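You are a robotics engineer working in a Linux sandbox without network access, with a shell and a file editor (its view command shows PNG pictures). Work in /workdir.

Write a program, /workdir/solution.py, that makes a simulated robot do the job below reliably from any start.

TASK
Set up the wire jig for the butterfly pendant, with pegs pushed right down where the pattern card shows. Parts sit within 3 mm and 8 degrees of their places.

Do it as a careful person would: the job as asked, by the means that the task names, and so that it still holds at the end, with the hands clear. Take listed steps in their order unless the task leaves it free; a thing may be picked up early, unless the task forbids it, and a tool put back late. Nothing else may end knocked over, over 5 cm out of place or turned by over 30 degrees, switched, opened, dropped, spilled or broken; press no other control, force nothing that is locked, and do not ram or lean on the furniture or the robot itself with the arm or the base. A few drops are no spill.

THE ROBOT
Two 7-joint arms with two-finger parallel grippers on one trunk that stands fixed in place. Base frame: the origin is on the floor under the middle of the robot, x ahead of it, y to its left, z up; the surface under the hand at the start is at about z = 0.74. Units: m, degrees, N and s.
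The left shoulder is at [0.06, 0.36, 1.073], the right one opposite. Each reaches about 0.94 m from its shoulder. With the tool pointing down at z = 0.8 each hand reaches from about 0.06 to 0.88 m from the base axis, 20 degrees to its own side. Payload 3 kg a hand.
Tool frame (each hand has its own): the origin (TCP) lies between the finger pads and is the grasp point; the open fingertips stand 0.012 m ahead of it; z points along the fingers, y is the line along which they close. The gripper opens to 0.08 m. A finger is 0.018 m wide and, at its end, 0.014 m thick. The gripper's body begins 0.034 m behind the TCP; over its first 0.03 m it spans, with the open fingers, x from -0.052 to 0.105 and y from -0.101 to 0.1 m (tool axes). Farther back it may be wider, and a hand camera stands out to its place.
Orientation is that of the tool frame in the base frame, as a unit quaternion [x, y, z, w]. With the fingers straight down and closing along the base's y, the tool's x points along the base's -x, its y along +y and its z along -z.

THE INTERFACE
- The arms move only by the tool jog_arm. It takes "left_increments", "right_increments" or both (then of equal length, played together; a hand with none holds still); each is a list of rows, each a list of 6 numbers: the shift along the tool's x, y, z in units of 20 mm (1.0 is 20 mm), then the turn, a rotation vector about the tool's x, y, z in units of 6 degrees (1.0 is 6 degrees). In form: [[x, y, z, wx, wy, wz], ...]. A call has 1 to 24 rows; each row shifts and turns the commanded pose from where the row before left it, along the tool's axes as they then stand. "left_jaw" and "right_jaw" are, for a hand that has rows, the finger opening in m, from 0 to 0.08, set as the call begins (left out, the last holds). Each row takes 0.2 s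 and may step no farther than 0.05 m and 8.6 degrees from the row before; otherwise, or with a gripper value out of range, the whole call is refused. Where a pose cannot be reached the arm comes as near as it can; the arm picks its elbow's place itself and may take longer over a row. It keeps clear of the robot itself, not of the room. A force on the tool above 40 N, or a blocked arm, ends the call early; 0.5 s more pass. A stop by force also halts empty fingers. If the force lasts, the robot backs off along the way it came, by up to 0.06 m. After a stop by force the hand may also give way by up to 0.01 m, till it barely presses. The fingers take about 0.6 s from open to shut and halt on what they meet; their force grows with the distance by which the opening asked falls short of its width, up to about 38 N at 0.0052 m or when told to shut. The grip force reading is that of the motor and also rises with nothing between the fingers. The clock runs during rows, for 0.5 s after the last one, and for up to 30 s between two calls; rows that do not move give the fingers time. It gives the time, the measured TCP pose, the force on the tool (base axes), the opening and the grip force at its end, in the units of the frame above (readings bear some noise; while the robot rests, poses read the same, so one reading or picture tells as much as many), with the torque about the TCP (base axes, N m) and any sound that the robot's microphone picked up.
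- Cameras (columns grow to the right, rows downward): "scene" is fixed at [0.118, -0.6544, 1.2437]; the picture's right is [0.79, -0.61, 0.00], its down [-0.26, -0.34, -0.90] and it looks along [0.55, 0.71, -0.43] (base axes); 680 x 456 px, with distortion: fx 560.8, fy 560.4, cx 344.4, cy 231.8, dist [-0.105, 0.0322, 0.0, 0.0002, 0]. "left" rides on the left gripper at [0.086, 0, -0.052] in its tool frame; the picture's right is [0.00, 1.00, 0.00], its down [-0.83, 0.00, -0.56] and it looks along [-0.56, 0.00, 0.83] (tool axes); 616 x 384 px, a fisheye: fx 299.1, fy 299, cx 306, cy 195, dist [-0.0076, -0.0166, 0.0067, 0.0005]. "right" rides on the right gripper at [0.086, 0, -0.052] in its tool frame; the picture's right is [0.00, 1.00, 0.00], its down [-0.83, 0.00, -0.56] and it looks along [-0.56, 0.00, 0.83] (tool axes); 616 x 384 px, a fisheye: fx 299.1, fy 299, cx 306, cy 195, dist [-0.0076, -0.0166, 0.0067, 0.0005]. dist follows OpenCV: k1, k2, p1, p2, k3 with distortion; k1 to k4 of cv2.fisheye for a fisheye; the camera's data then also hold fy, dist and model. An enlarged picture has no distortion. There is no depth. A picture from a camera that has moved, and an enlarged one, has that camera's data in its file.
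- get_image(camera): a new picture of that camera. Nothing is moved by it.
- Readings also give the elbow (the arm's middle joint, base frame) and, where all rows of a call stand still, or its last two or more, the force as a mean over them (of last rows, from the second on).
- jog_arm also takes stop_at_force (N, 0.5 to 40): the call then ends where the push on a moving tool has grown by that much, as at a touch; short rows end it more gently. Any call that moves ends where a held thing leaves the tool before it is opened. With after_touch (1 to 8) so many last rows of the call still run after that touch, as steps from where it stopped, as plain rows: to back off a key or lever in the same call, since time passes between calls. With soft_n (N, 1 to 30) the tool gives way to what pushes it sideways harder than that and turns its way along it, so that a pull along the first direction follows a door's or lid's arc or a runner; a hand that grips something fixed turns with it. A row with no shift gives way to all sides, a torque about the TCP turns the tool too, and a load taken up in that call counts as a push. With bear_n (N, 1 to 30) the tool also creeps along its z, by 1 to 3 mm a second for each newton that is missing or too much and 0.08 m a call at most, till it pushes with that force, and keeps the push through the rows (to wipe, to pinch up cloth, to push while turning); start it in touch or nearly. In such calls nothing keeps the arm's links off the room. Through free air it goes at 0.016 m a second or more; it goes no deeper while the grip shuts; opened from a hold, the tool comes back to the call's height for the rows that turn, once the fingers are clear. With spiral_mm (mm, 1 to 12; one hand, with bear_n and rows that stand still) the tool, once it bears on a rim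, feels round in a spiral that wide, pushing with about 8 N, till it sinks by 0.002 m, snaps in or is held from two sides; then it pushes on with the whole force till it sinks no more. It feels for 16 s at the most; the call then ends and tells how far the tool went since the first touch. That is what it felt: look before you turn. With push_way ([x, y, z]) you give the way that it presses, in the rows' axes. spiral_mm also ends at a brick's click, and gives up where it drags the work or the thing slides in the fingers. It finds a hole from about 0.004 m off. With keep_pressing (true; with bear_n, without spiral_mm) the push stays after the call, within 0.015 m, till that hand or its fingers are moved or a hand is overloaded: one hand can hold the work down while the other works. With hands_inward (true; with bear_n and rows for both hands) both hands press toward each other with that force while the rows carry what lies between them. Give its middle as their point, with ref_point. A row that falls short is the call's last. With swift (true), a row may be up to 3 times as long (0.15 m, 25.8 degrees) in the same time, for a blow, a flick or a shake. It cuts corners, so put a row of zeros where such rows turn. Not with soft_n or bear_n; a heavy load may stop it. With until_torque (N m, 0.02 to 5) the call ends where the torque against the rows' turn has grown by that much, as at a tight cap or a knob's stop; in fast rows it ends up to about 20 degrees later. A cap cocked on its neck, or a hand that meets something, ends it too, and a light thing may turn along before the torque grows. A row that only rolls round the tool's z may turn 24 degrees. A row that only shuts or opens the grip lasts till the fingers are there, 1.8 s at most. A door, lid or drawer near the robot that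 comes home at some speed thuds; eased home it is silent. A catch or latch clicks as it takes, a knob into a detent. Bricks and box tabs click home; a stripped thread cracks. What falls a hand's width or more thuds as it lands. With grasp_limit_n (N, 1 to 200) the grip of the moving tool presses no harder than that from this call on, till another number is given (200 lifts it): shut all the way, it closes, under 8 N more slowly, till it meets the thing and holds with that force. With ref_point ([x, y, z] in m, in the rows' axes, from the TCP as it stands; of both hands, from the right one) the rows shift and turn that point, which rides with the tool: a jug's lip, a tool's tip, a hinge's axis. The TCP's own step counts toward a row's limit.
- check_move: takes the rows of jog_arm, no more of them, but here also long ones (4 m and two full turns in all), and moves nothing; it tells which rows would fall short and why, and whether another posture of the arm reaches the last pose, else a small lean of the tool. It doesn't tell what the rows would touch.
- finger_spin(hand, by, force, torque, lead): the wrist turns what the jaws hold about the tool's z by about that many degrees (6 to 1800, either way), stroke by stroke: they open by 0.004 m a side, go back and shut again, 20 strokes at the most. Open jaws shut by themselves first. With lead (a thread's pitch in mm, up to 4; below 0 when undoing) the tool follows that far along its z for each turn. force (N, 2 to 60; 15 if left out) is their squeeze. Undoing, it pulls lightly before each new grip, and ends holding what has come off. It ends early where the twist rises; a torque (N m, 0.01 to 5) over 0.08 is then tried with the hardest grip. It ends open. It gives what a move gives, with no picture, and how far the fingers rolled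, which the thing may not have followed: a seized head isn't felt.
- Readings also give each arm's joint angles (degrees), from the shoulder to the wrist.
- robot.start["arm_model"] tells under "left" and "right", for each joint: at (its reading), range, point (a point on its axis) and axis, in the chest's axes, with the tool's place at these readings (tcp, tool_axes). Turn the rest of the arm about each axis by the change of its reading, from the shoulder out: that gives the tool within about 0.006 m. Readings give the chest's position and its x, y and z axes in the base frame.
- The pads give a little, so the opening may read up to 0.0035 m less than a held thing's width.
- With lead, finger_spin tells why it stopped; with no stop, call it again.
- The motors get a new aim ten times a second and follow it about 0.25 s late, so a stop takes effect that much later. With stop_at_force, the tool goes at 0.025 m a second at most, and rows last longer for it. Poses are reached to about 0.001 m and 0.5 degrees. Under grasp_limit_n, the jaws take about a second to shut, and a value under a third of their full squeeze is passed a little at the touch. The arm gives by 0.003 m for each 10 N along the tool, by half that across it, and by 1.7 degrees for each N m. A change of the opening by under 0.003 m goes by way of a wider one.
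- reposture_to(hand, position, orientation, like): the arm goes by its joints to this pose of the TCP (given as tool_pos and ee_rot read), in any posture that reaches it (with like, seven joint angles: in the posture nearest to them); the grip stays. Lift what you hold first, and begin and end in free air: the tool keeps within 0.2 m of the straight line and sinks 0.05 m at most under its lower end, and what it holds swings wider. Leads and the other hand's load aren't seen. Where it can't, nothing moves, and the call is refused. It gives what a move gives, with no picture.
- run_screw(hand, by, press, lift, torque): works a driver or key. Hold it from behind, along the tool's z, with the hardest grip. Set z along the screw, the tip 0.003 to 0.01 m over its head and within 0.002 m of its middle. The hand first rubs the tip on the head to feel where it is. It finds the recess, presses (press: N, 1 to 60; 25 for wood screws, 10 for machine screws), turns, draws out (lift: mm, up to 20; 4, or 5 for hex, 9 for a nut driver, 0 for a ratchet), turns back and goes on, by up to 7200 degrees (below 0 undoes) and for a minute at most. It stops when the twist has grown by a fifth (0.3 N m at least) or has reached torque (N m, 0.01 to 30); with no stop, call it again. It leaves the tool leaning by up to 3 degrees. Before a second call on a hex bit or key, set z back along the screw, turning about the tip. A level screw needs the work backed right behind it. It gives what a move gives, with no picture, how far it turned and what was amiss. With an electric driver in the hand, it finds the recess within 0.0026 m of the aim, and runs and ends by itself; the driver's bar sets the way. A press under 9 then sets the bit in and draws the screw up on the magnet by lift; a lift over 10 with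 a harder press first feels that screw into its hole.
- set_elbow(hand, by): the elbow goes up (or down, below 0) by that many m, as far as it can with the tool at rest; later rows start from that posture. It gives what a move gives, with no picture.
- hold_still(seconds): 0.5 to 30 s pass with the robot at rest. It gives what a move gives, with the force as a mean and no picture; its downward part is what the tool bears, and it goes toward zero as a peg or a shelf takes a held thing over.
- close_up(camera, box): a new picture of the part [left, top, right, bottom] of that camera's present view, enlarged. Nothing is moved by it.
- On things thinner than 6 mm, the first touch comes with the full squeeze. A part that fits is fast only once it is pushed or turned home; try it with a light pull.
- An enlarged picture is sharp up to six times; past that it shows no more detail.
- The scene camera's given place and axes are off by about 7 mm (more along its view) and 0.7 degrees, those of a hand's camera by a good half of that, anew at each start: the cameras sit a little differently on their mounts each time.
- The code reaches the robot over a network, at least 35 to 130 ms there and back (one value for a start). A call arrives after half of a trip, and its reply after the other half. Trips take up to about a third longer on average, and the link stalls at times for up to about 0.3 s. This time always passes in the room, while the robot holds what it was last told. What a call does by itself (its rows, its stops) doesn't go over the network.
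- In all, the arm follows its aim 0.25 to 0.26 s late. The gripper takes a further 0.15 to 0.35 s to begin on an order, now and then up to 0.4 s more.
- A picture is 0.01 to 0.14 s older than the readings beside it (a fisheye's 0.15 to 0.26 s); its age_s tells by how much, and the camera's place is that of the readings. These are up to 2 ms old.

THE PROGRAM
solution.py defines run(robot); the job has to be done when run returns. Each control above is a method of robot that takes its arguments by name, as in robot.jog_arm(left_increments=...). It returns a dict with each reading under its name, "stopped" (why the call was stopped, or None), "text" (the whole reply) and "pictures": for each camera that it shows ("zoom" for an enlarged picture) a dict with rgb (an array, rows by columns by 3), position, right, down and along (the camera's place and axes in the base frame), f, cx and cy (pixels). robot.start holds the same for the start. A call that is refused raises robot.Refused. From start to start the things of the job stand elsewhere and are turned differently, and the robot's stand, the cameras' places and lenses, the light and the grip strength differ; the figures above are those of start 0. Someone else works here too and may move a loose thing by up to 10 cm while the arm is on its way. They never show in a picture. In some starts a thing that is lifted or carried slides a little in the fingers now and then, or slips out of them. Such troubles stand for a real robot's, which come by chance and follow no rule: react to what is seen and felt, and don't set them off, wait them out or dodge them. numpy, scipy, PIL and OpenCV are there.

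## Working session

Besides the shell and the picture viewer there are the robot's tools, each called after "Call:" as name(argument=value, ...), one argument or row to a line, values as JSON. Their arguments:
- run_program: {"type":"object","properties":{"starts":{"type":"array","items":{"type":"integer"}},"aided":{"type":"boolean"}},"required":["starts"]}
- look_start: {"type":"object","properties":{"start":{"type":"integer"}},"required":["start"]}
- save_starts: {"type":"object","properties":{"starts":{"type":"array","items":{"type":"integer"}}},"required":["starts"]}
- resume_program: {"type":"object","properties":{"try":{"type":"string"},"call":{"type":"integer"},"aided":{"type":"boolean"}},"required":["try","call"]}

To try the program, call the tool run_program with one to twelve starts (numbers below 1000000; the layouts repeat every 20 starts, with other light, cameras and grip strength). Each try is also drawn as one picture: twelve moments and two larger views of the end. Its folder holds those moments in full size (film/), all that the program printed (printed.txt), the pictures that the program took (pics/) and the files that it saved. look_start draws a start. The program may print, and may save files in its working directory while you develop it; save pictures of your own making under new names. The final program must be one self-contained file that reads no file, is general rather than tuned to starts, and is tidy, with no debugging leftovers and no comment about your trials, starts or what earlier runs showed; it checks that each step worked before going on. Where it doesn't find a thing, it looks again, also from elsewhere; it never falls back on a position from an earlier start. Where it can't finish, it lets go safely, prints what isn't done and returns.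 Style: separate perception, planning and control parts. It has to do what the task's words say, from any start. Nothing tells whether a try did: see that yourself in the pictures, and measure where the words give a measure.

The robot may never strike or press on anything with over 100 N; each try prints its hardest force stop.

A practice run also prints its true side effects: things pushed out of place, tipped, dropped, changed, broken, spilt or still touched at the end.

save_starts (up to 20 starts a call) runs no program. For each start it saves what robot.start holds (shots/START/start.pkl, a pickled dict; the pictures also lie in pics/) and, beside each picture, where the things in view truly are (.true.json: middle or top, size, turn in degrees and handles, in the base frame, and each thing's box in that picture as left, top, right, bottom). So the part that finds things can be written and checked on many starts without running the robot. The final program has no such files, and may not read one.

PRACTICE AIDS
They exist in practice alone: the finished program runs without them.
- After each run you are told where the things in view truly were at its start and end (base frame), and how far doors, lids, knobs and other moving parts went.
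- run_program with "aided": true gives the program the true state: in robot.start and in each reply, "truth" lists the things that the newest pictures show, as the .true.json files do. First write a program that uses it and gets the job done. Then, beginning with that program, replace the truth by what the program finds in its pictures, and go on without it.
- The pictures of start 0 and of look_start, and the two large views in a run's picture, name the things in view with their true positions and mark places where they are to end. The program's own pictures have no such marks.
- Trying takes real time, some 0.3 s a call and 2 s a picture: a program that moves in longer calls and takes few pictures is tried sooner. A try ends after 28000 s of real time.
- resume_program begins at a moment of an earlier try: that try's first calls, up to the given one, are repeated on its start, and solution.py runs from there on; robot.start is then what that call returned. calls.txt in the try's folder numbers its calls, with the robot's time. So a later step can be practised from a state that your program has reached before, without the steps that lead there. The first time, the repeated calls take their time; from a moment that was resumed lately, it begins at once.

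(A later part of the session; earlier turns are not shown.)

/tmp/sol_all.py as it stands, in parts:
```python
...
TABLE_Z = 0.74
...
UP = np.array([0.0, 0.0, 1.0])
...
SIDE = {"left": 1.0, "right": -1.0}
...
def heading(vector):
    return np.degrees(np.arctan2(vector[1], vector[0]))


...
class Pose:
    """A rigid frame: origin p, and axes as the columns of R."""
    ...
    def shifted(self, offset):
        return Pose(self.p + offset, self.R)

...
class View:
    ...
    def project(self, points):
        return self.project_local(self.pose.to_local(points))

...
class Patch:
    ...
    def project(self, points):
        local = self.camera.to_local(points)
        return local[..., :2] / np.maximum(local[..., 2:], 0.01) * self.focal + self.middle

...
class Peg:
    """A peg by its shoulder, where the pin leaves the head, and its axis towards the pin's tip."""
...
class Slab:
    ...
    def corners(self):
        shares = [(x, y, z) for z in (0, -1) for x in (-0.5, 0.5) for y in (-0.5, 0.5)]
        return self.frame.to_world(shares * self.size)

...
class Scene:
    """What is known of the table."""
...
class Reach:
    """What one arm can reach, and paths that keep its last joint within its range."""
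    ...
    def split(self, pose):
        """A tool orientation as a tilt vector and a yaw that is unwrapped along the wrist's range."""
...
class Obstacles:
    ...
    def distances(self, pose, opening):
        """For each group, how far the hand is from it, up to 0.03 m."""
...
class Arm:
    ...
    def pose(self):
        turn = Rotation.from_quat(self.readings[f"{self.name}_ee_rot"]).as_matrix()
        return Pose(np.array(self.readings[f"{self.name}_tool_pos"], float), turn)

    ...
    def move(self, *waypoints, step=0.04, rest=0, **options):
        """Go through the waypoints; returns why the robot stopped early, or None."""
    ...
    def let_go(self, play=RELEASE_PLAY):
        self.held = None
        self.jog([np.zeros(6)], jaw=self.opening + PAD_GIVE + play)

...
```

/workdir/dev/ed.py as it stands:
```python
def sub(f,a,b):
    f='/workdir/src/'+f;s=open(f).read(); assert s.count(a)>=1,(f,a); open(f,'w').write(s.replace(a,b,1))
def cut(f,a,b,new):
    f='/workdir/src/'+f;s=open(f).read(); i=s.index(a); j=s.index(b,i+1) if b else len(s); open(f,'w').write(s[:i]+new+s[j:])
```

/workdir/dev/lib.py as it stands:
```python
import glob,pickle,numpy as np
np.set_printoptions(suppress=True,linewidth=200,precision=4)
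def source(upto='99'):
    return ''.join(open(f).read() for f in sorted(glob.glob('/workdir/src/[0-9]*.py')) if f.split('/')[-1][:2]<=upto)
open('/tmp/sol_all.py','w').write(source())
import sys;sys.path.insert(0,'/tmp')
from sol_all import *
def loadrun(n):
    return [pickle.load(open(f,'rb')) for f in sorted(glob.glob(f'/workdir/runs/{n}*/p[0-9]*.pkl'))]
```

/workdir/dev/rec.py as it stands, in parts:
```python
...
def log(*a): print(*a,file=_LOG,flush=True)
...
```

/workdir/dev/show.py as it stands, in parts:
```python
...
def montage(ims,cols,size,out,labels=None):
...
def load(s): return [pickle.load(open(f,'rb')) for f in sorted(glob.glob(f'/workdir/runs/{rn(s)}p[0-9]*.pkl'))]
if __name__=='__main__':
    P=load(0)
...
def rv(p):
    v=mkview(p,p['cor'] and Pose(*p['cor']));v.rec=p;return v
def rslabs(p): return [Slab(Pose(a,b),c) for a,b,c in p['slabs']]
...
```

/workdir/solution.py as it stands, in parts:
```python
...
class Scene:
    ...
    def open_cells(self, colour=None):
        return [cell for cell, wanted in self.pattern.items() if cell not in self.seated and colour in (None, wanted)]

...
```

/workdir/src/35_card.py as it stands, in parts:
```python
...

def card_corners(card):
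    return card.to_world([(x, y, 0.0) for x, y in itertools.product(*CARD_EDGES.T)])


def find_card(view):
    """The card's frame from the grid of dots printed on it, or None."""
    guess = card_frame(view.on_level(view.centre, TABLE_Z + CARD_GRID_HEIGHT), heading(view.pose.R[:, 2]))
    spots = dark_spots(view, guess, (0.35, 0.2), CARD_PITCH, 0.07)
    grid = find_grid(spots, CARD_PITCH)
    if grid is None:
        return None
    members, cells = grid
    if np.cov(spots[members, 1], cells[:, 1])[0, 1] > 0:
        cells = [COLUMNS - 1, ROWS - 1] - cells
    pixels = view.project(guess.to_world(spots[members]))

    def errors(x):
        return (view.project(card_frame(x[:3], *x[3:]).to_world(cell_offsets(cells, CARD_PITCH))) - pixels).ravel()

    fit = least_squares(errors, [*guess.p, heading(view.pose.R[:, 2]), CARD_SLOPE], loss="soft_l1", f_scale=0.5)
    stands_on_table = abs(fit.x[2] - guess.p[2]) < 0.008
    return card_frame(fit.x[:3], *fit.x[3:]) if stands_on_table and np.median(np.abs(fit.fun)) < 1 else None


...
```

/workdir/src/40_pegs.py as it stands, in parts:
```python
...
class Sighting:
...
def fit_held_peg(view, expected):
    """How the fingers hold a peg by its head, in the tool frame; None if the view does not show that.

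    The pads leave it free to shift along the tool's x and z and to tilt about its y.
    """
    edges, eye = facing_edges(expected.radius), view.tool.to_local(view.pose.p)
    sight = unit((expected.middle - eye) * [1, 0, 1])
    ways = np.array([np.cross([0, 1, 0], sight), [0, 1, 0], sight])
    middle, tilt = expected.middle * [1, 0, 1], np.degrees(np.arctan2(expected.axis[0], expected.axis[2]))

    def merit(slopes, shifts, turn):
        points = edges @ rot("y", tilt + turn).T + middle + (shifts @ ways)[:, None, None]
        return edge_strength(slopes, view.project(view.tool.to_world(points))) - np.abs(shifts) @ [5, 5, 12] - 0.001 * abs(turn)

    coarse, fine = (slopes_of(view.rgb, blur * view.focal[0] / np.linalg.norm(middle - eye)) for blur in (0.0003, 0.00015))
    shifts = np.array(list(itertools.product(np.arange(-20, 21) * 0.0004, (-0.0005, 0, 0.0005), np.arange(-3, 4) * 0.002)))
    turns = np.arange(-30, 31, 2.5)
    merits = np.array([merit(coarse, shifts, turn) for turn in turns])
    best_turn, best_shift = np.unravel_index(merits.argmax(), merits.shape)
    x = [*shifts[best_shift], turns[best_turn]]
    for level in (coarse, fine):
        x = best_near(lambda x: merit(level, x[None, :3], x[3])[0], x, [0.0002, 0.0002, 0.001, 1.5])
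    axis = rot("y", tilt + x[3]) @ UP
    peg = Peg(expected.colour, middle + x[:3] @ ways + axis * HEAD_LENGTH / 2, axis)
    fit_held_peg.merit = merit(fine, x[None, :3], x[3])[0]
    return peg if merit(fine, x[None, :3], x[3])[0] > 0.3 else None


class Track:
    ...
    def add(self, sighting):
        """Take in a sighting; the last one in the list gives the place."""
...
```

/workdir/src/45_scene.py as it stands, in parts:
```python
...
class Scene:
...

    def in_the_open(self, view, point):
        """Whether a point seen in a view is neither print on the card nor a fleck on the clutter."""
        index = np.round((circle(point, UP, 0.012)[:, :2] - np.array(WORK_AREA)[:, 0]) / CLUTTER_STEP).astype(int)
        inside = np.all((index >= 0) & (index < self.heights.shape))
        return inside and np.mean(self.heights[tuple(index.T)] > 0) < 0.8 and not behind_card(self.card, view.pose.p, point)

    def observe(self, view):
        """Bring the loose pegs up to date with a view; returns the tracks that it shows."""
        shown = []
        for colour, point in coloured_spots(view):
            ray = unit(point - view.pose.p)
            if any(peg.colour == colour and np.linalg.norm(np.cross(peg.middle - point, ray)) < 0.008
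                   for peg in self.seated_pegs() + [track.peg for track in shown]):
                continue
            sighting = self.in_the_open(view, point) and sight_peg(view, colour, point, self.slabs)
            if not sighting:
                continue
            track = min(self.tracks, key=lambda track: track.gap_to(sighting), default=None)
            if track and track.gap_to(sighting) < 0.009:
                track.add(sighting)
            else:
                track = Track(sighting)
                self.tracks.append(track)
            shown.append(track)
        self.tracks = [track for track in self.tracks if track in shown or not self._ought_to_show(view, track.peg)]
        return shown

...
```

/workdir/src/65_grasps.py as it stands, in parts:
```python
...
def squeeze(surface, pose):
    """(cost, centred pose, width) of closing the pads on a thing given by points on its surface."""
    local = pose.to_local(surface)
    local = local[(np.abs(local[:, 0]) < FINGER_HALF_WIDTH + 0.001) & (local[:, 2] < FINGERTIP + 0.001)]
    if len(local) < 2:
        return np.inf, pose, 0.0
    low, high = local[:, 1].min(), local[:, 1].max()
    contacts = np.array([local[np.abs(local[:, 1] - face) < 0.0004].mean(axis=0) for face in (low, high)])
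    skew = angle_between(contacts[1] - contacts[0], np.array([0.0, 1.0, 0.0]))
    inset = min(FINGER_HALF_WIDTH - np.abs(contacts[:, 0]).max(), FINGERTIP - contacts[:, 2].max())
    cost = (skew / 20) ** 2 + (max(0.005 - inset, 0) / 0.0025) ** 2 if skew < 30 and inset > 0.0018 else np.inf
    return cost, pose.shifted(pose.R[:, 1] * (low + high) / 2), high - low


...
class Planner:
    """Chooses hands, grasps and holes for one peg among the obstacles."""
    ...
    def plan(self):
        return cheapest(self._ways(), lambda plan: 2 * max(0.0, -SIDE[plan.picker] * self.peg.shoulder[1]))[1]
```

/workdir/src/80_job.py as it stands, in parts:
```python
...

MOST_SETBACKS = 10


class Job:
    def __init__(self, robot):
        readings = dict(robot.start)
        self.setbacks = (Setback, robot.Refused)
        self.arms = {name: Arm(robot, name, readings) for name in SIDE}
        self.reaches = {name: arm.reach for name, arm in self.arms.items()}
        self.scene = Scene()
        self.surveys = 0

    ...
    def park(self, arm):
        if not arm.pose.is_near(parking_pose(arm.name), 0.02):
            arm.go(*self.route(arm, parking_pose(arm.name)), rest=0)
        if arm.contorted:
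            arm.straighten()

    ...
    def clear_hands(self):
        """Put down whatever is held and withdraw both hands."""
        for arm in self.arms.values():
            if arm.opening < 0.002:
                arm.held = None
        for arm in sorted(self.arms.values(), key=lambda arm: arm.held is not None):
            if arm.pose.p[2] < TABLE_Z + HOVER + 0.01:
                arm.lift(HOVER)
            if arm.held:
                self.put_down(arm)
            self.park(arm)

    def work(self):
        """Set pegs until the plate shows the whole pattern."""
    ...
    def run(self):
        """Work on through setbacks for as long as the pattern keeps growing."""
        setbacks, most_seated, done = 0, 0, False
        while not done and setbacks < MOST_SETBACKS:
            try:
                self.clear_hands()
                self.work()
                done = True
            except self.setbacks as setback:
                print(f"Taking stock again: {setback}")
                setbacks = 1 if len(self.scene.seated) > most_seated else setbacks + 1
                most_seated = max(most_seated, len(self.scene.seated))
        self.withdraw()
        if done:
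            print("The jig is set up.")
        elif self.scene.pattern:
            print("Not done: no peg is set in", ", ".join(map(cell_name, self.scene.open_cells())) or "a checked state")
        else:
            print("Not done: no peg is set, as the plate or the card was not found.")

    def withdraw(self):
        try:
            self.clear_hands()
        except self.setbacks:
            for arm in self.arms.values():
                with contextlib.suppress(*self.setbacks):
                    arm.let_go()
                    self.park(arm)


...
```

```bash
cd /workdir; grep -n -A22 "p48 " runs/014_start16/log.txt | cut -c1-230; echo; grep -A14 "p32 " runs/014_start2/log.txt | cut -c1-230; echo; grep -B3 -A10 "p34 " runs/014_start8/log.txt | cut -c1-230
```

```text
115:  p48 c166 t272.2 handle left
116-  REFINE [-0.3 -0.4  0. ] 2
117-  PLAN black [0.7819 0.2476 0.7465] [-0.93 -0.38  0.  ] left>None None lean0.0 yaw-18 at [0.7907 0.2509 0.7552] w0.0215 d[ 5.3  5.8 14.5 30. ]
118-  p49 c168 t278.1 handle/pick left
119-  REFINE [-0.2 -0.1  0. ] 1
120-    c169 handle/pick/approach left [0.7904, 0.251, 0.7749] F[0.1, 0.4, -0.5] w0.0306 
121-    c170 handle/pick/approach left [0.7908, 0.2502, 0.7547] F[-0.1, 0.2, 0.5] w0.0306 
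122-    c171 handle/pick/approach left [0.791, 0.2515, 0.7551] F[0.7, -0.6, 0.2] w0.0306 
123-    c172 handle/pick/grip left [0.791, 0.2515, 0.7551] F[-1.0, -0.1, -0.2] w0.0115 
124-    c175 handle/put_down/approach left [0.5411, 0.2604, 0.7609] F[-0.5, -0.1, -0.2] w0.0115 
125-    c176 handle/put_down/approach left [0.5404, 0.2594, 0.7612] F[0.2, -0.8, 0.1] w0.0115 
126-    c177 handle/put_down/approach left [0.5397, 0.26, 0.7612] F[0.4, 0.1, -0.6] w0.0115 
127-    c178 handle/put_down left [0.5394, 0.2602, 0.755] F[-0.7, 0.5, 0.2] w0.0115 stopped in row 8 (left hand): the force on the tool changed by as much as was asked; the commanded pose now lies on the row's line, as far along a
128-  p50 c182 t300.9 handle/put_down left
129-NEXT ('black [0.5311 0.2615 0.7465] [-0.98  0.21  0.  ]', 'lying', 0.9)
130-  p51 c184 t303.5 handle left
131-  REFINE [0.  0.3 0. ] 0
132-  PLAN black [0.5316 0.2614 0.7465] [-0.98  0.2   0.  ] left>right D3 lean15 yaw-12 at [0.5208 0.2636 0.7538] w0.0048 d[30. 30. 30. 30.]
133-  p52 c186 t307.3 handle/pick left
134-  REFINE [-0.1 -0.2  0. ] 0
135-    c187 handle/pick/approach left [0.521, 0.2638, 0.7738] F[-0.2, -0.8, 0.3] w0.0165 
136-    c188 handle/pick/approach left [0.5206, 0.2638, 0.7538] F[0.1, 0.2, -0.1] w0.0165 
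137-    c189 handle/pick/grip left [0.5206, 0.2638, 0.7539] F[0.3, 0.1, -0.1] w0.0038 

  p32 c78 t155.8 handle/seat right
  PLATE [0.3 0.3 0.3]
  p33 c79 t155.8 handle/seat right
  HELD gold [-0.0006 -0.0001  0.0157] [0. 0. 1.] -> gold [-0.0011  0.0008  0.0158] [-0.01  0.    1.  ]
    c81 handle/seat/push_home/approach right [0.5799, 0.0184, 0.7948] F[0.2, 0.1, 0.0] w0.0228 
    c82 handle/seat/push_home/approach right [0.5811, 0.0194, 0.787] F[0.4, 0.0, -0.1] w0.0228 
    c83 handle/seat/push_home right [0.581, 0.0199, 0.7819] F[-0.2, -0.6, -0.5] w0.0228 stopped in row 4 (right hand): the force on the tool changed by as much as was asked; the commanded pose now lies on the row's line, as far al
    c84 handle/seat/push_home right [0.5799, 0.018, 0.7717] F[-1.3, -1.1, 1.5] w0.0228 stopped in row 3 (right hand): it sank and bears again, or is held from two sides; the commanded pose is now the measured one
  p34 c87 t174.7 handle/seat right
NEXT ('gold [0.6623 0.3213 0.758 ] [-0. -0. -1.]', 'seated', 2.6)
  p35 c90 t181.7 handle left
  REFINE [0.1 0.1 0. ] 0
  PLAN gold [0.6625 0.3221 0.758 ] [-0. -0. -1.] left>left B8 lean0 yaw30 at [0.6625 0.3221 0.7743] w0.0240 d[ 4.  12.3 30.  30. ]
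  p36 c92 t186.1 handle/pick left
  REFINE [-0.1 -0.1  0. ] 0

  p33 c107 t185.6 handle left
  REFINE [ 0.  -0.3  0. ] 0
  PLAN red [0.6692 0.3398 0.758 ] [-0. -0. -1.] left>left C5 lean0 yaw0 at [0.6692 0.3398 0.7743] w0.0160 d[ 4.   8.6 30.  30. ]
  p34 c109 t188.6 handle/pick left
  REFINE [-0.3  0.1  0. ] 0
    c110 handle/pick/approach left [0.6696, 0.3395, 0.7929] F[1.4, -0.4, -0.2] w0.0245 
    c111 handle/pick/approach left [0.669, 0.3405, 0.7748] F[-0.9, 0.4, 0.0] w0.0245 
    c112 handle/pick/approach left [0.669, 0.3391, 0.7751] F[-1.6, 0.1, -0.1] w0.0245 
    c113 handle/pick/grip left [0.6692, 0.3391, 0.7741] F[0.1, 0.2, 0.3] w0.0144 
  p35 c116 t198.9 handle/seat left
  PLATE [-1.4 -0.4  0.1]
  p36 c117 t198.9 handle/seat left
  HELD red [-0.0001  0.0006  0.0161] [-0. -0.  1.] -> red [-0.0008 -0.0005  0.017 ] [-0.01  0.    1.  ]
    c119 handle/seat/push_home/approach left [0.5807, 0.133, 0.7955] F[-0.4, 0.5, -0.7] w0.0144 
```

```bash
cd /workdir; sed -n '/p48 /,/p69 /p' runs/013_start10/log.txt | grep -v "push_home\|hand_over" | cut -c1-200 | head -70
```

```text
  p48 c165 t266.5 handle right
  PLAN red [ 0.6472 -0.3246  0.758 ] [-0. -0. -1.] right>right E5 lean8 yaw-0 at [ 0.6463 -0.3246  0.7754] w0.0160 d[ 4.1 30.  30.  30. ]
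  p49 c167 t269.8 handle/pick right
  REFINE [-0.2  0.   0. ] 0
    c168 handle/pick/approach right [0.6455, -0.3245, 0.7937] F[-0.9, 0.2, -1.0] w0.0248 
    c169 handle/pick/approach right [0.6462, -0.3249, 0.7755] F[-0.3, 0.1, -0.2] w0.0248 
    c170 handle/pick/grip right [0.6462, -0.3247, 0.7755] F[0.0, -0.2, -0.4] w0.0147 
  p50 c173 t280.0 handle/seat right
  PLATE [ 0.1 -0.   0.1]
  p51 c174 t280.0 handle/seat right
  HELD red [0.0018 0.0001 0.0174] [0.15 0.   0.99] -> red [0.001  0.0005 0.0181] [0.13 0.   0.99]
  p52 c182 t292.6 handle/seat right
NEXT ('black [0.793  0.2296 0.7465] [-0.81  0.59  0.  ]', 'lying', 3.8)
  p53 c185 t301.5 handle left
  PLAN black [0.794  0.2287 0.7465] [-0.81  0.59  0.  ] left>None None lean0.0 yaw54 at [0.7949 0.2249 0.7552] w0.0300 d[16.3 30.   4.3  9.1]
  p54 c187 t308.0 handle/pick left
  REFINE [-0.7 -0.1  0. ] 0
    c188 handle/pick/approach left [0.7936, 0.2237, 0.7754] F[-0.6, 0.3, -0.4] w0.0386 
    c189 handle/pick/approach left [0.7942, 0.2249, 0.755] F[-0.5, 0.3, 0.4] w0.0386 
    c190 handle/pick/grip left [0.7942, 0.2249, 0.755] F[-1.0, -0.4, 0.9] w0.029 
    c193 handle/put_down/approach left [0.5828, 0.3591, 0.7602] F[0.5, 0.7, -0.3] w0.029 
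    c194 handle/put_down/approach left [0.5793, 0.3605, 0.7614] F[0.5, 0.8, 0.1] w0.029 
    c195 handle/put_down/approach left [0.5797, 0.3589, 0.7613] F[-1.2, -0.6, -0.1] w0.029 
    c196 handle/put_down left [0.5799, 0.3599, 0.7547] F[0.6, 0.6, 0.2] w0.029 stopped in row 8 (left hand): the force on the tool changed by as much as was asked; the commanded pose now lies on the r
  p55 c200 t331.9 handle/put_down left
NEXT ('black [0.581  0.3633 0.7465] [-0.1   0.99  0.  ]', 'lying', 0.8)
  p56 c202 t334.2 handle left
  PLAN black [0.5811 0.3635 0.7465] [-0.1   0.99  0.  ] left>right D7 lean15 yaw-84 at [0.58   0.3745 0.7538] w0.0048 d[30. 30. 30. 30.]
  p57 c204 t339.6 handle/pick left
  REFINE [0.  0.7 0. ] 5
    c205 handle/pick/approach left [0.5792, 0.3774, 0.7704] F[-0.2, 0.1, 0.2] w0.0161 
    c206 handle/pick/approach left [0.58, 0.3746, 0.7546] F[0.1, 0.0, 0.4] w0.0161 
    c207 handle/pick/approach left [0.5797, 0.3748, 0.7537] F[-0.1, -0.3, -1.0] w0.0161 
    c208 handle/pick/grip left [0.5801, 0.3752, 0.7538] F[-0.2, -0.7, 0.2] w0.0039 
  p58 c220 t371.5 handle/seat right
  PLATE [ 0.2  0.2 -0.1]
  p59 c221 t371.5 handle/seat right
  HELD black [ 0.0024 -0.0014  0.018 ] [ 0.26 -0.09  0.96] -> black [0.002  0.0002 0.0177] [0.26 0.   0.97]
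  p60 c229 t382.8 handle/seat right
NEXT ('black [0.7542 0.1826 0.7465] [-0.98 -0.21  0.  ]', 'lying', 3.6)
  p61 c233 t392.6 handle left
  PLAN black [0.7539 0.1818 0.7465] [-0.98 -0.21  0.  ] left>None None lean0.0 yaw-18 at [0.7613 0.1842 0.7552] w0.0203 d[ 1.3 30.   2.3 30. ]
  p62 c236 t401.5 handle/pick left
  REFINE [-1.   1.8  0. ] 6
    c237 handle/pick/approach left [0.7595, 0.1864, 0.7747] F[0.0, -0.4, -0.4] w0.0296 
    c238 handle/pick/approach left [0.7605, 0.1869, 0.7549] F[0.8, -0.4, -0.7] w0.0296 
    c239 handle/pick/approach left [0.7599, 0.1857, 0.7551] F[0.8, 0.1, -0.4] w0.0296 
    c240 handle/pick/grip left [0.7604, 0.1852, 0.7552] F[0.4, -0.3, -0.5] w0.0111 
SETBACK the fingers did not close properly on a black peg
SURVEY [ 0.5673 -0.0262  0.7551] 2 [('bla', 0.77, 0.18, 'ying', 3.6), ('bla', 0.75, -0.22, 'ying', 3.6), ('blu', 0.52, -0.05, 'ated', 0.9), ('blu', 0.59, -0.07, 'ated', 0.9), ('bla', 0.71, -0.44, 'yin
NEXT ('black [ 0.7374 -0.2175  0.7465] [-1.  0.  0.]', 'lying', 3.6)
  p74 c268 t468.0 handle right
  PLAN black [ 0.7387 -0.2177  0.7465] [-1.  0.  0.] right>left A4 lean15 yaw-0 at [ 0.7277 -0.2177  0.7538] w0.0048 d[ 4.8 27.3 30.  30. ]
  p75 c270 t471.4 handle/pick right
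  REFINE [-1.   0.4  0. ] 5
    c271 handle/pick/approach right [0.7274, -0.2163, 0.7722] F[0.2, 0.0, 0.1] w0.0161 
    c272 handle/pick/approach right [0.7274, -0.2165, 0.7535] F[-0.3, 0.0, 0.4] w0.0161 
    c273 handle/pick/approach right [0.7267, -0.2179, 0.7535] F[1.0, 0.6, 0.2] w0.0161 
    c274 handle/pick/grip right [0.7264, -0.2174, 0.7535] F[0.3, 0.2, -1.2] w0.0037 
  p76 c287 t508.1 handle/seat left
  PLATE [-0.1  0.1  0.2]
  p77 c288 t508.1 handle/seat left
  HELD black [0.0031 0.0008 0.0187] [0.26 0.07 0.96] -> black [0.0029 0.0005 0.0187] [0.26 0.   0.97]
  p78 c296 t519.9 handle/seat left
NEXT ('black [ 0.7222 -0.4364  0.7465] [0.98 0.21 0.  ]', 'lying', 2.5)
  p79 c300 t528.7 handle right
  PLAN black [ 0.7224 -0.4356  0.7465] [0.98 0.21 0.  ] right>left A6 lean15 yaw12 at [ 0.7331 -0.4333  0.7538] w0.0048 d[29.8 30.  30.  30. ]
  p80 c302 t531.9 handle/pick right
  REFINE [-0.6 -0.7  0. ] 1
    c303 handle/pick/approach right [0.7318, -0.4348, 0.7715] F[0.5, 0.3, 0.6] w0.0157 
```

```bash
cd /workdir/dev; python - <<'E'
from show import *
ims=[];lab=[]
for k in (48,49):
    p=pickle.load(open(f'/workdir/runs/014_start16/p{k:03d}.pkl','rb'));v=rv(p);im=v.rgb.copy()
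    for s in rslabs(p):
        c=s.corners()[[0,1,3,2]]
        cv2.polylines(im,[v.project(c).round().astype(np.int32)],True,(255,0,255),1)
    ims.append(im);lab.append(k)
    print(k,[(t['name'],t['centre'],t['yaw']) for t in p['truth'] if 'block' in t['name'] or 'green' in t['name'] or 'black' in t['name']])
    print([(s.frame.p.round(4),round(heading(s.frame.R[:,0]),1)) for s in rslabs(p)])
    print([(t[0],t[1].round(3),t[3][0],round(t[4],1)) for t in p['tracks']])
p=pickle.load(open(f'/workdir/runs/014_start16/p050.pkl','rb'))
print([(t['name'],t['centre'],t['yaw']) for t in p['truth'] if 'block' in t['name'] or 'green' in t['name'] or 'black' in t['name']])
montage(ims,2,700,'v1.png',lab)
E
sed -n '168,183p' ../runs/014_start16/calls.txt | cut -c1-250
```

```text
48 [('black jig peg', [0.789, 0.364, 0.746], -179.0), ('black jig peg', [0.785, 0.249, 0.746], 112.0), ('black jig peg', [0.681, -0.222, 0.746], -69.0), ('black jig peg', [0.782, -0.032, 0.746], 12.0), ('green jig peg', [0.707, 0.277, 0.761], 89.0), ('green jig peg', [0.659, 0.278, 0.761], 89.0), ('pale peg block', [0.708, 0.325, 0.749], -91.0)]
[(array([0.5993, 0.0946, 0.7564]), np.float64(35.9)), (array([ 0.7207, -0.1407,  0.758 ]), np.float64(-90.2)), (array([0.7085, 0.3247, 0.758 ]), np.float64(-91.2))]
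[('green', array([0.659, 0.277, 0.758]), 'seated', np.float64(2.9)), ('green', array([0.707, 0.277, 0.758]), 'seated', np.float64(3.1)), ('black', array([0.782, 0.248, 0.746]), 'lying', np.float64(2.7)), ('gold', array([ 0.821, -0.18 ,  0.752]), 'lying', np.float64(3.2)), ('green', array([ 0.672, -0.092,  0.758]), 'seated', np.float64(3.9)), ('black', array([ 0.782, -0.03 ,  0.746]), 'lying', np.float64(3.7)), ('black', array([ 0.684, -0.221,  0.746]), 'lying', np.float64(3.3)), ('black', array([0.789, 0.36 , 0.746]), 'lying', np.float64(0.6))]
49 [('black jig peg', [0.789, 0.364, 0.746], -179.0), ('black jig peg', [0.785, 0.249, 0.746], 112.0), ('black jig peg', [0.681, -0.222, 0.746], -69.0), ('black jig peg', [0.782, -0.032, 0.746], 12.0), ('green jig peg', [0.707, 0.277, 0.761], 89.0), ('pale peg block', [0.708, 0.325, 0.749], -91.0), ('green jig peg', [0.659, 0.278, 0.761], 89.0)]
[(array([0.5993, 0.0946, 0.7564]), np.float64(35.9)), (array([ 0.7207, -0.1407,  0.758 ]), np.float64(-90.2)), (array([0.7085, 0.3247, 0.758 ]), np.float64(-91.2))]
[('green', array([0.659, 0.277, 0.758]), 'seated', np.float64(2.9)), ('green', array([0.706, 0.277, 0.758]), 'seated', np.float64(3.3)), ('black', array([0.782, 0.248, 0.746]), 'lying', np.float64(2.7)), ('gold', array([ 0.821, -0.18 ,  0.752]), 'lying', np.float64(3.2)), ('green', array([ 0.672, -0.092,  0.758]), 'seated', np.float64(3.9)), ('black', array([ 0.782, -0.03 ,  0.746]), 'lying', np.float64(3.7)), ('black', array([ 0.684, -0.221,  0.746]), 'lying', np.float64(3.3)), ('black', array([0.789, 0.36 , 0.746]), 'lying', np.float64(0.6))]
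[('black jig peg', [0.789, 0.364, 0.746], -179.0), ('black jig peg', [0.534, 0.261, 0.746], 78.0), ('black jig peg', [0.681, -0.222, 0.746], -69.0), ('black jig peg', [0.782, -0.032, 0.746], 12.0), ('green jig peg', [0.665, 0.285, 0.761], 78.0), ('green jig peg', [0.712, 0.29, 0.761], 110.0), ('pale peg block', [0.707, 0.338, 0.749], -84.0)]
168 278.3 s close_up
169 280.1 s jog_arm
170 281.7 s jog_arm
171 282.5 s jog_arm
172 283.7 s jog_arm
173 285.6 s jog_arm
174 288.9 s jog_arm
175 291.2 s jog_arm
176 292.0 s jog_arm
177 292.8 s jog_arm
178 295.1 s jog_arm
179 296.3 s jog_arm
180 298.2 s jog_arm
181 300.9 s jog_arm
182 301.0 s close_up
183 303.5 s jog_arm
```

View /workdir/dev/v1.png

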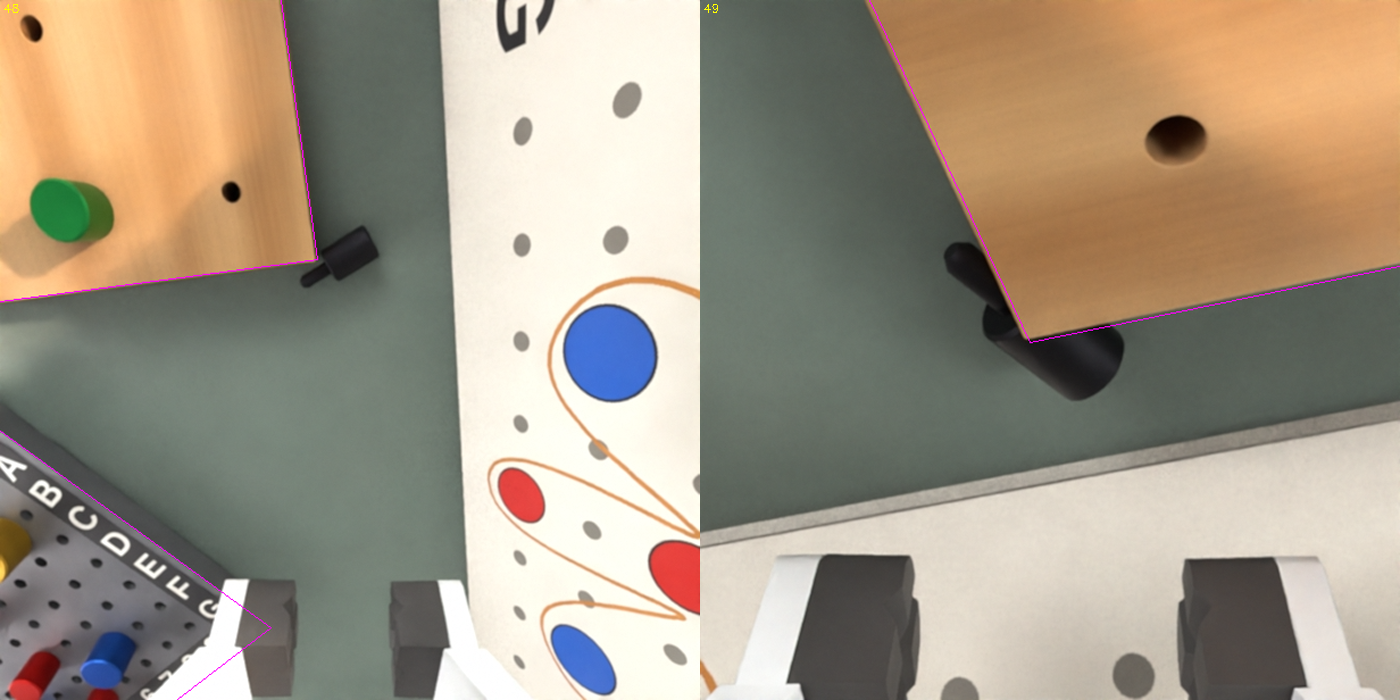

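```bash
cd /workdir; python - <<'E'
import glob,re
for f in sorted(glob.glob('runs/01[134]_start*/log.txt')):
    L=open(f).read().splitlines()
    for i,l in enumerate(L):
        if 'PLAN' in l and '>None' in l:
            g=[x for x in L[i+1:i+10] if 'pick/grip' in x]
            print(f.split('/')[1],l[7:170],'=>',g and g[0].split()[-1])
E
```

```text
013_start0 black [0.7161 0.1813 0.7465] [0.1  0.99 0.  ] left>None None lean0.0 yaw-96 at [0.7144 0.1644 0.7538] w0.0130 d[26.  28.8 10.7 30. ] => w0.0111
013_start1 black [0.7486 0.0133 0.7465] [ 0.5  -0.87  0.  ] left>None None lean0.0 yaw-10 at [0.7402 0.0218 0.7538] w0.0221 d[19.  30.  14.7 30. ] => w0.0206
013_start10 black [0.794  0.2287 0.7465] [-0.81  0.59  0.  ] left>None None lean0.0 yaw54 at [0.7949 0.2249 0.7552] w0.0300 d[16.3 30.   4.3  9.1] => w0.029
013_start10 black [0.7539 0.1818 0.7465] [-0.98 -0.21  0.  ] left>None None lean0.0 yaw-18 at [0.7613 0.1842 0.7552] w0.0203 d[ 1.3 30.   2.3 30. ] => w0.0111
013_start10 black [0.7583 0.184  0.7465] [-0.98  0.21  0.  ] left>None None lean0.0 yaw-12 at [0.7637 0.1829 0.7552] w0.0130 d[ 4.4 30.  10.4 30. ] => w0.0113
013_start4 black [0.8374 0.1319 0.7465] [ 0.5  -0.87  0.  ] left>None None lean0.0 yaw20 at [0.8333 0.134  0.7552] w0.0310 d[ 0.8  8.8 17.1 30. ] => []
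013_start4 black [0.8372 0.1316 0.7465] [ 0.5  -0.87  0.  ] left>None None lean0.0 yaw30 at [0.8348 0.1337 0.756 ] w0.0300 d[ 0.9  5.2  9.  30. ] => w0.0289
013_start5 black [ 0.768  -0.116   0.7465] [-0.1   0.99  0.  ] right>None None lean0.0 yaw16 at [ 0.7665 -0.12    0.756 ] w0.0310 d[ 2.6 30.   2.  17.3] => w0.0293
013_start5 black [0.8141 0.3418 0.7465] [-0.5   0.87  0.  ] left>None None lean0.0 yaw-90 at [0.8186 0.3376 0.7552] w0.0203 d[26.9 30.   4.9 -0.6] => w0.0113
014_start11 black [0.7842 0.3693 0.7465] [-0.84  0.54  0.  ] left>None None lean0.0 yaw38 at [0.7841 0.3646 0.7538] w0.0310 d[30.  30.  13.8 13.2] => w0.0295
014_start11 black [0.7562 0.1058 0.7465] [0.97 0.25 0.  ] left>None None lean0.0 yaw15 at [0.7417 0.102  0.7538] w0.0130 d[30.  27.9 17.1 30. ] => w0.0115
014_start16 black [0.7819 0.2476 0.7465] [-0.93 -0.38  0.  ] left>None None lean0.0 yaw-18 at [0.7907 0.2509 0.7552] w0.0215 d[ 5.3  5.8 14.5 30. ] => w0.0115
014_start16 black [ 0.7817 -0.0299  0.7465] [-0.21  0.98  0.  ] right>None None lean0.0 yaw12 at [ 0.7828 -0.0327  0.7552] w0.0300 d[ 1.5  7.3 25.4 30. ] => w0.0289
014_start16 black [ 0.6845 -0.2212  0.7465] [0.94 0.35 0.  ] right>None None lean0.0 yaw90 at [ 0.6808 -0.2243  0.7538] w0.0310 d[ 1.9 30.  30.  30. ] => w0.0295
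014_start16 black [0.7896 0.3606 0.7465] [ 0.03 -1.    0.  ] left>None None lean0.0 yaw2 at [0.7955 0.3637 0.7538] w0.0300 d[ 2.8 30.  19.3 30. ] => w0.029
014_start18 black [ 0.804  -0.0058  0.7465] [-0.09  1.    0.  ] right>None None lean0.0 yaw15 at [ 0.8086 -0.0081  0.756 ] w0.0310 d[17. 30. 30. 30.] => w0.0293
014_start19 black [ 0.8012 -0.0409  0.7465] [0.74 0.68 0.  ] right>None None lean0.0 yaw42 at [ 0.7985 -0.0434  0.756 ] w0.0130 d[ 5.9 17.7 19.4 30. ] => w0.0113
014_start6 black [0.7486 0.238  0.7465] [-0.06 -1.    0.  ] left>None None lean0.0 yaw-4 at [0.7513 0.2408 0.7552] w0.0300 d[ 2.6  6.4 13.  30. ] => []
014_start6 black [0.751  0.3159 0.7465] [-0.07 -1.    0.  ] left>None None lean0.0 yaw-4 at [0.7552 0.3186 0.7538] w0.0300 d[ 5. 30. 17. 30.] => w0.029
014_start7 black [0.7559 0.1931 0.7465] [-0.27  0.96  0.  ] left>None None lean0.0 yaw6 at [0.7503 0.1892 0.7552] w0.0310 d[24.4  9.7 11.8 30. ] => w0.0296
014_start8 black [0.7473 0.2149 0.7465] [0.77 0.63 0.  ] left>None None lean0.0 yaw-11 at [0.7364 0.21   0.7538] w0.0221 d[17.5 30.  30.  30. ] => w0.02
014_start9 black [0.7777 0.3297 0.7465] [-0.34  0.94  0.  ] left>None None lean0.0 yaw-20 at [0.7818 0.3209 0.756 ] w0.0221 d[ 6.  30.   8.5  8.7] => w0.0205
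014_start9 black [0.75   0.2499 0.7465] [0.09 1.   0.  ] left>None None lean0.0 yaw-5 at [0.7502 0.2469 0.7552] w0.0300 d[17.8  6.6 14.  30. ] => w0.0289
```

```bash
cd /workdir/dev; cat lib.py; cat ed.py; cat build.sh; ls; ls ../shots | head -3
```

```text
import glob,pickle,numpy as np
np.set_printoptions(suppress=True,linewidth=200,precision=4)
def source(upto='99'):
    return ''.join(open(f).read() for f in sorted(glob.glob('/workdir/src/[0-9]*.py')) if f.split('/')[-1][:2]<=upto)
open('/tmp/sol_all.py','w').write(source())
import sys;sys.path.insert(0,'/tmp')
from sol_all import *
def loadrun(n):
    return [pickle.load(open(f,'rb')) for f in sorted(glob.glob(f'/workdir/runs/{n}*/p[0-9]*.pkl'))]
def sub(f,a,b):
    f='/workdir/src/'+f;s=open(f).read(); assert s.count(a)>=1,(f,a); open(f,'w').write(s.replace(a,b,1))
def cut(f,a,b,new):
    f='/workdir/src/'+f;s=open(f).read(); i=s.index(a); j=s.index(b,i+1) if b else len(s); open(f,'w').write(s[:i]+new+s[j:])
#!/bin/bash
cd /workdir; cat src/[0-9]*.py > solution.py
[ "$1" = final ] || cat dev/rec.py $@ >> solution.py
python -m pyflakes solution.py 2>/dev/null; python -c "import ast;ast.parse(open('/workdir/solution.py').read())"
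base0.py
base1.py
build.sh
cal.pkl
cal.py
ed.py
geo.py
ho.py
lib.py
m.py
mont.py
rec.py
scenes_a.png
scenes_b.png
short.py
show.py
survey.py
survey.txt
t_cal.py
t_cal2.py
t_card.py
t_card0.py
t_col.py
t_dbg.py
t_held.py
t_moves.py
t_pick.py
t_plan.py
t_reach.py
t_scene.py
t_seat.py
t_tight.py
t_top.py
t_x.py
v1.png
v2.png
worlds.pkl
0
1
10
```

```bash
cd /workdir/dev; cat > t_replan.py <<'E'
from show import *
import re,sol_all
def scene_of(p):
    sc=Scene();sl=rslabs(p);sc.plate,sc.blocks=sl[0],sl[1:];sc.card=Pose(*p['card'])
    sc.pattern={(1,1):'gold',(7,1):'gold',(2,5):'blue',(6,5):'blue',(4,2):'red',(4,4):'red',(4,6):'red',(3,0):'black',(5,0):'black',(2,3):'black',(6,3):'black'}
    sc.seated=list(p['seated'])
    class T: pass
    cur=None
    for c,s,a,st,conf in p['tracks']:
        t=T();t.colour=c;t.peg=Peg(c,s,a,st[0]=='seated');t.stance=st;t.confidence=conf;sc.tracks.append(t)
        if np.linalg.norm(s-p['cur'][1])<1e-6: cur=t
    return sc,cur
if __name__=='__main__':
  for f in sorted(glob.glob('/workdir/runs/01[34]_start*/log.txt')):
    L=open(f).read().splitlines();s=int(f.split('start')[1].split('/')[0])
    st=pickle.load(open(f'/workdir/shots/{s}/start.pkl','rb'))
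    reaches={h:Reach(h,st) for h in SIDE}
    for i,l in enumerate(L):
        if 'PLAN' in l and '>None' in l:
            k=int(L[i+1].split()[0][1:]);p=pickle.load(open(f.replace('log.txt',f'p{k:03d}.pkl'),'rb'))
            sc,t=scene_of(p);P=Planner(sc,reaches,t);pl=P.plan()
            print(s,k,l[l.index('yaw'):170],'||',pl and (pl.placer,round(reaches[pl.picker].split(pl.grasp.pose)[1]),round(pl.grasp.width,4),(P.obstacles.distances(pl.grasp.pose,pl.grasp.opening)*1e3).round(1)))
E
python - <<'E'
from ed import *
sub('65_grasps.py','cost = (skew / 20) ** 2','cost = (skew / 10) ** 2')
E
python t_replan.py | cut -c1-220
```

```text
0 82 yaw-96 at [0.7144 0.1644 0.7538] w0.0130 d[26.  28.8 10.7 30. ] || (None, -96, np.float64(0.013), array([26. , 28.8, 10.7, 30. ]))
1 59 yaw-10 at [0.7402 0.0218 0.7538] w0.0221 d[19.  30.  14.7 30. ] || (None, -10, np.float64(0.0221), array([19. , 30. , 14.7, 30. ]))
10 54 yaw54 at [0.7949 0.2249 0.7552] w0.0300 d[16.3 30.   4.3  9.1] || ('right', -36, 0.0048, array([18.1, 19.3, 14.1, 30. ]))
10 62 yaw-18 at [0.7613 0.1842 0.7552] w0.0203 d[ 1.3 30.   2.3 30. ] || (None, -18, np.float64(0.0203), array([ 1.3, 30. ,  2.3, 30. ]))
10 86 yaw-12 at [0.7637 0.1829 0.7552] w0.0130 d[ 4.4 30.  10.4 30. ] || (None, -12, np.float64(0.013), array([ 4.4, 30. , 10.4, 30. ]))
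4 54 yaw20 at [0.8333 0.134  0.7552] w0.0310 d[ 0.8  8.8 17.1 30. ] || (None, 20, np.float64(0.031), array([ 0.8,  8.8, 17.1, 30. ]))
4 83 yaw30 at [0.8348 0.1337 0.756 ] w0.0300 d[ 0.9  5.2  9.  30. ] || (None, 30, np.float64(0.03), array([ 0.9,  5.2,  9. , 30. ]))
5 60 yaw16 at [ 0.7665 -0.12    0.756 ] w0.0310 d[ 2.6 30.   2.  17.3] || (None, 16, np.float64(0.031), array([ 2.6, 30. ,  2. , 30. ]))
5 89 yaw-90 at [0.8186 0.3376 0.7552] w0.0203 d[26.9 30.   4.9 -0.6] || ('right', -60, 0.0048, array([25.3, 30. ,  7.1, 30. ]))
11 67 yaw38 at [0.7841 0.3646 0.7538] w0.0310 d[30.  30.  13.8 13.2] || ('right', -32, 0.0048, array([20.4, 30. , 30. , 30. ]))
11 85 yaw15 at [0.7417 0.102  0.7538] w0.0130 d[30.  27.9 17.1 30. ] || (None, 15, np.float64(0.013), array([30. , 27.9, 17.1, 30. ]))
16 49 yaw-18 at [0.7907 0.2509 0.7552] w0.0215 d[ 5.3  5.8 14.5 30. ] || (None, -18, np.float64(0.0215), array([ 5.3,  5.8, 14.5, 30. ]))
16 57 yaw12 at [ 0.7828 -0.0327  0.7552] w0.0300 d[ 1.5  7.3 25.4 30. ] || (None, 12, np.float64(0.03), array([ 1.5,  7.3, 25.4, 30. ]))
16 70 yaw90 at [ 0.6808 -0.2243  0.7538] w0.0310 d[ 1.9 30.  30.  30. ] || (None, 90, np.float64(0.031), array([ 1.9, 30. , 30. , 30. ]))
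16 78 yaw2 at [0.7955 0.3637 0.7538] w0.0300 d[ 2.8 30.  19.3 30. ] || (None, 2, np.float64(0.03), array([ 2.8, 30. , 19.3, 30. ]))
18 67 yaw15 at [ 0.8086 -0.0081  0.756 ] w0.0310 d[17. 30. 30. 30.] || (None, 15, np.float64(0.031), array([17., 30., 30., 30.]))
19 59 yaw42 at [ 0.7985 -0.0434  0.756 ] w0.0130 d[ 5.9 17.7 19.4 30. ] || (None, 42, np.float64(0.013), array([ 5.9, 17.7, 19.4, 30. ]))
6 59 yaw-4 at [0.7513 0.2408 0.7552] w0.0300 d[ 2.6  6.4 13.  30. ] || (None, -4, np.float64(0.03), array([ 2.6,  6.4, 13. , 30. ]))
6 72 yaw-4 at [0.7552 0.3186 0.7538] w0.0300 d[ 5. 30. 17. 30.] || (None, -4, np.float64(0.03), array([ 5., 30., 17., 30.]))
7 79 yaw6 at [0.7503 0.1892 0.7552] w0.0310 d[24.4  9.7 11.8 30. ] || (None, 6, np.float64(0.031), array([24.4,  9.7, 11.8, 30. ]))
8 71 yaw-11 at [0.7364 0.21   0.7538] w0.0221 d[17.5 30.  30.  30. ] || (None, -11, np.float64(0.0221), array([17.5, 30. , 30. , 30. ]))
9 49 yaw-20 at [0.7818 0.3209 0.756 ] w0.0221 d[ 6.  30.   8.5  8.7] || ('right', -70, 0.0048, array([13.5, 30. , 11.7, 30. ]))
9 57 yaw-5 at [0.7502 0.2469 0.7552] w0.0300 d[17.8  6.6 14.  30. ] || (None, -5, np.float64(0.03), array([17.8,  6.6, 14. , 30. ]))
```

```bash
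cd /workdir/dev; python - <<'E'
from ed import *
sub('65_grasps.py','cost = (skew / 10) ** 2','cost = (skew / 20) ** 2')
sub('40_pegs.py','    fit_held_peg.merit = merit(fine, x[None, :3], x[3])[0]\n','')
sub('80_job.py','MOST_SETBACKS = 10\n','MOST_SETBACKS = 10\n# What a fit raises when a picture gives it too little to go on.\nFIT_FAILURES = (cv2.error, ValueError, IndexError)\n')
sub('80_job.py','self.setbacks = (Setback, robot.Refused)','self.setbacks = (Setback, robot.Refused, *FIT_FAILURES)')
cut('80_job.py','        if done:\n','    def withdraw','''        print("The jig is set up." if done else f"Not done: {self.shortfall()}.")

    def shortfall(self):
        if not self.scene.pattern:
            return "no peg is set, as the plate or the card was not found"
        if self.scene.open_cells():
            return "no peg is set in " + ", ".join(map(cell_name, self.scene.open_cells()))
        return "every peg is set, but the last look at the plate failed"

''')
sub('80_job.py','    def withdraw(self):\n','    def withdraw(self):\n        """End with both hands empty and clear of the table."""\n')
E
./build.sh final; cd ..; python -m pyflakes solution.py; python - <<'E'
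import ast,re,collections
s=open('/workdir/solution.py').read();t=ast.parse(s)
names=set()
for n in ast.walk(t):
    if isinstance(n,(ast.FunctionDef,ast.ClassDef)): names.add(n.name)
    if isinstance(n,ast.Import): names|={a.asname or a.name for a in n.names}
    if isinstance(n,ast.ImportFrom): names|={a.name for a in n.names}
    if isinstance(n,ast.Attribute) and isinstance(n.ctx,ast.Store): names.add(n.attr)
    if isinstance(n,ast.Name) and isinstance(n.ctx,ast.Store): names.add(n.id)
    if isinstance(n,ast.arg): names.add(n.arg)
print([n for n in names if len(re.findall(r'\b'+n+r'\b',s))<2])
for f in ast.walk(t):
    if isinstance(f,ast.FunctionDef):
        st={n.id for n in ast.walk(f) if isinstance(n,ast.Name) and isinstance(n.ctx,ast.Store)}|{a.arg for a in f.args.args}
        ld={n.id for n in ast.walk(f) if isinstance(n,ast.Name) and isinstance(n.ctx,ast.Load)}
        if st-ld-{'_','self'}: print(f.name,st-ld)
print(max(map(len,s.splitlines())),sum(len(l)>125 for l in s.splitlines()),'\n\n\n\n' in s)
print(re.findall(r'open\(|truth|pickle|Recorder|debug',s))
E
tail -45 solution.py
```

```text
['__matmul__', 'card_corners']
134 6 False
['open(', 'open(']
        while self.scene.open_cells():
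            track = next_peg(self.scene)
            if track:
                self.handle(track)
            else:
                self.search()
        self.check_plate()
        if self.scene.open_cells():
            raise Setback("a peg has left its hole")

    def run(self):
        """Work on through setbacks for as long as the pattern keeps growing."""
        setbacks, most_seated, done = 0, 0, False
        while not done and setbacks < MOST_SETBACKS:
            try:
                self.clear_hands()
                self.work()
                done = True
            except self.setbacks as setback:
                print(f"Taking stock again: {setback}")
                setbacks = 1 if len(self.scene.seated) > most_seated else setbacks + 1
                most_seated = max(most_seated, len(self.scene.seated))
        self.withdraw()
        print("The jig is set up." if done else f"Not done: {self.shortfall()}.")

    def shortfall(self):
        if not self.scene.pattern:
            return "no peg is set, as the plate or the card was not found"
        if self.scene.open_cells():
            return "no peg is set in " + ", ".join(map(cell_name, self.scene.open_cells()))
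        return "every peg is set, but the last look at the plate failed"

    def withdraw(self):
        """End with both hands empty and clear of the table."""
        try:
            self.clear_hands()
        except self.setbacks:
            for arm in self.arms.values():
                with contextlib.suppress(*self.setbacks):
                    arm.let_go()
                    self.park(arm)


def run(robot):
    Job(robot).run()
python3.13: No module named pyflakes
```

```bash
cd /workdir/dev; python - <<'E'
from ed import *
cut('35_card.py','def card_corners','def find_card','')
sub('45_scene.py','def in_the_open(','def on_clear_ground(')
sub('45_scene.py','self.in_the_open(','self.on_clear_ground(')
sub('80_job.py','''                    arm.let_go()
                    self.park(arm)
''','''                    if arm.held:
                        arm.move(arm.pose.shifted((TABLE_Z - arm.pose.p[2]) * UP), step=0.003, stop_at_force=2.5)
                        arm.let_go()
                    self.park(arm)
''')
s=open('/workdir/src/80_job.py').read().rstrip('\n')+'\n';open('/workdir/src/80_job.py','w').write(s)
E
./build.sh final; cd ..; awk 'length>120{print FILENAME": "FNR": "$0}' src/*.py
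```

```text
src/40_pegs.py: 62:         yellow = np.maximum(ramp((green - blue) / scale, 0.28, 0.40), ramp(green, 0.9, 0.96) * ramp(green - blue, 0.08, 0.2))
src/40_pegs.py: 98:     return Peg(colour, np.array([place[0], place[1], floor + height]) + axis * HEAD_LENGTH / 2, axis, manner == "seated")
src/40_pegs.py: 205:         return edge_strength(slopes, view.project(view.tool.to_world(points))) - np.abs(shifts) @ [5, 5, 12] - 0.001 * abs(turn)
src/40_pegs.py: 207:     coarse, fine = (slopes_of(view.rgb, blur * view.focal[0] / np.linalg.norm(middle - eye)) for blur in (0.0003, 0.00015))
src/40_pegs.py: 208:     shifts = np.array(list(itertools.product(np.arange(-20, 21) * 0.0004, (-0.0005, 0, 0.0005), np.arange(-3, 4) * 0.002)))
src/40_pegs.py: 251:         merit = np.average([s.merits.get(stance, 0.5) for s in self.sightings], weights=[s.weight for s in self.sightings])
src/40_pegs.py: 252:         spread = np.mean([np.linalg.norm(s.pegs[stance].middle - place) if stance in s.pegs else 0.01 for s in self.sightings])
src/45_scene.py: 133:         return sum(other.colour == peg.colour and np.linalg.norm(other.middle - peg.middle) < 0.02 for other in self.tried)
src/45_scene.py: 142:         return inside and np.mean(self.heights[tuple(index.T)] > 0) < 0.8 and not behind_card(self.card, view.pose.p, point)
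src/60_plan.py: 45:         return max(0, (stretch - 0.66) / 0.04) ** 2 + max(0, (0.33 - stretch) / 0.06) ** 2 + max(0, (twist - 110) / 40) ** 2
src/60_plan.py: 94:                        (np.vstack([np.zeros((0, 3))] + [part for peg in self.pegs for part in peg.parts()]), 0.001, 0.008),
src/60_plan.py: 103:             local = local[np.all((local > boxes[:, 0].min(axis=0) - 0.03) & (local < boxes[:, 1].max(axis=0) + 0.03), axis=1)]
src/60_plan.py: 153:         options = [viewing_pose(point, distance, tool_turn(reach.bearing(point) + share * turn, lean + 30 * (1 - share)))
src/60_plan.py: 166:     return cheapest(options, lambda option: reaches[option[0]].strain(option[1]) + obstacles.tightness(option[1], 0.08, -0.015))[1]
src/60_plan.py: 180:     wanted = np.minimum(np.minimum(obstacles.distances(start, opening), obstacles.distances(end, opening)) - 0.002, 0.02)
src/65_grasps.py: 138:     wanted = [track for track in scene.tracks if scene.open_cells(track.colour) and scene.attempts(track.peg) < MOST_ATTEMPTS]
src/65_grasps.py: 162:         return cheapest(options, lambda cell: plan_insertion(self.reaches[hand], self.obstacles, held, self.scene.hole(cell), 0.0)[0])
src/70_control.py: 97:         return View(self.robot.get_image(camera=self.name)["pictures"][self.name], self.pose, self.opening, self.correction)
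```

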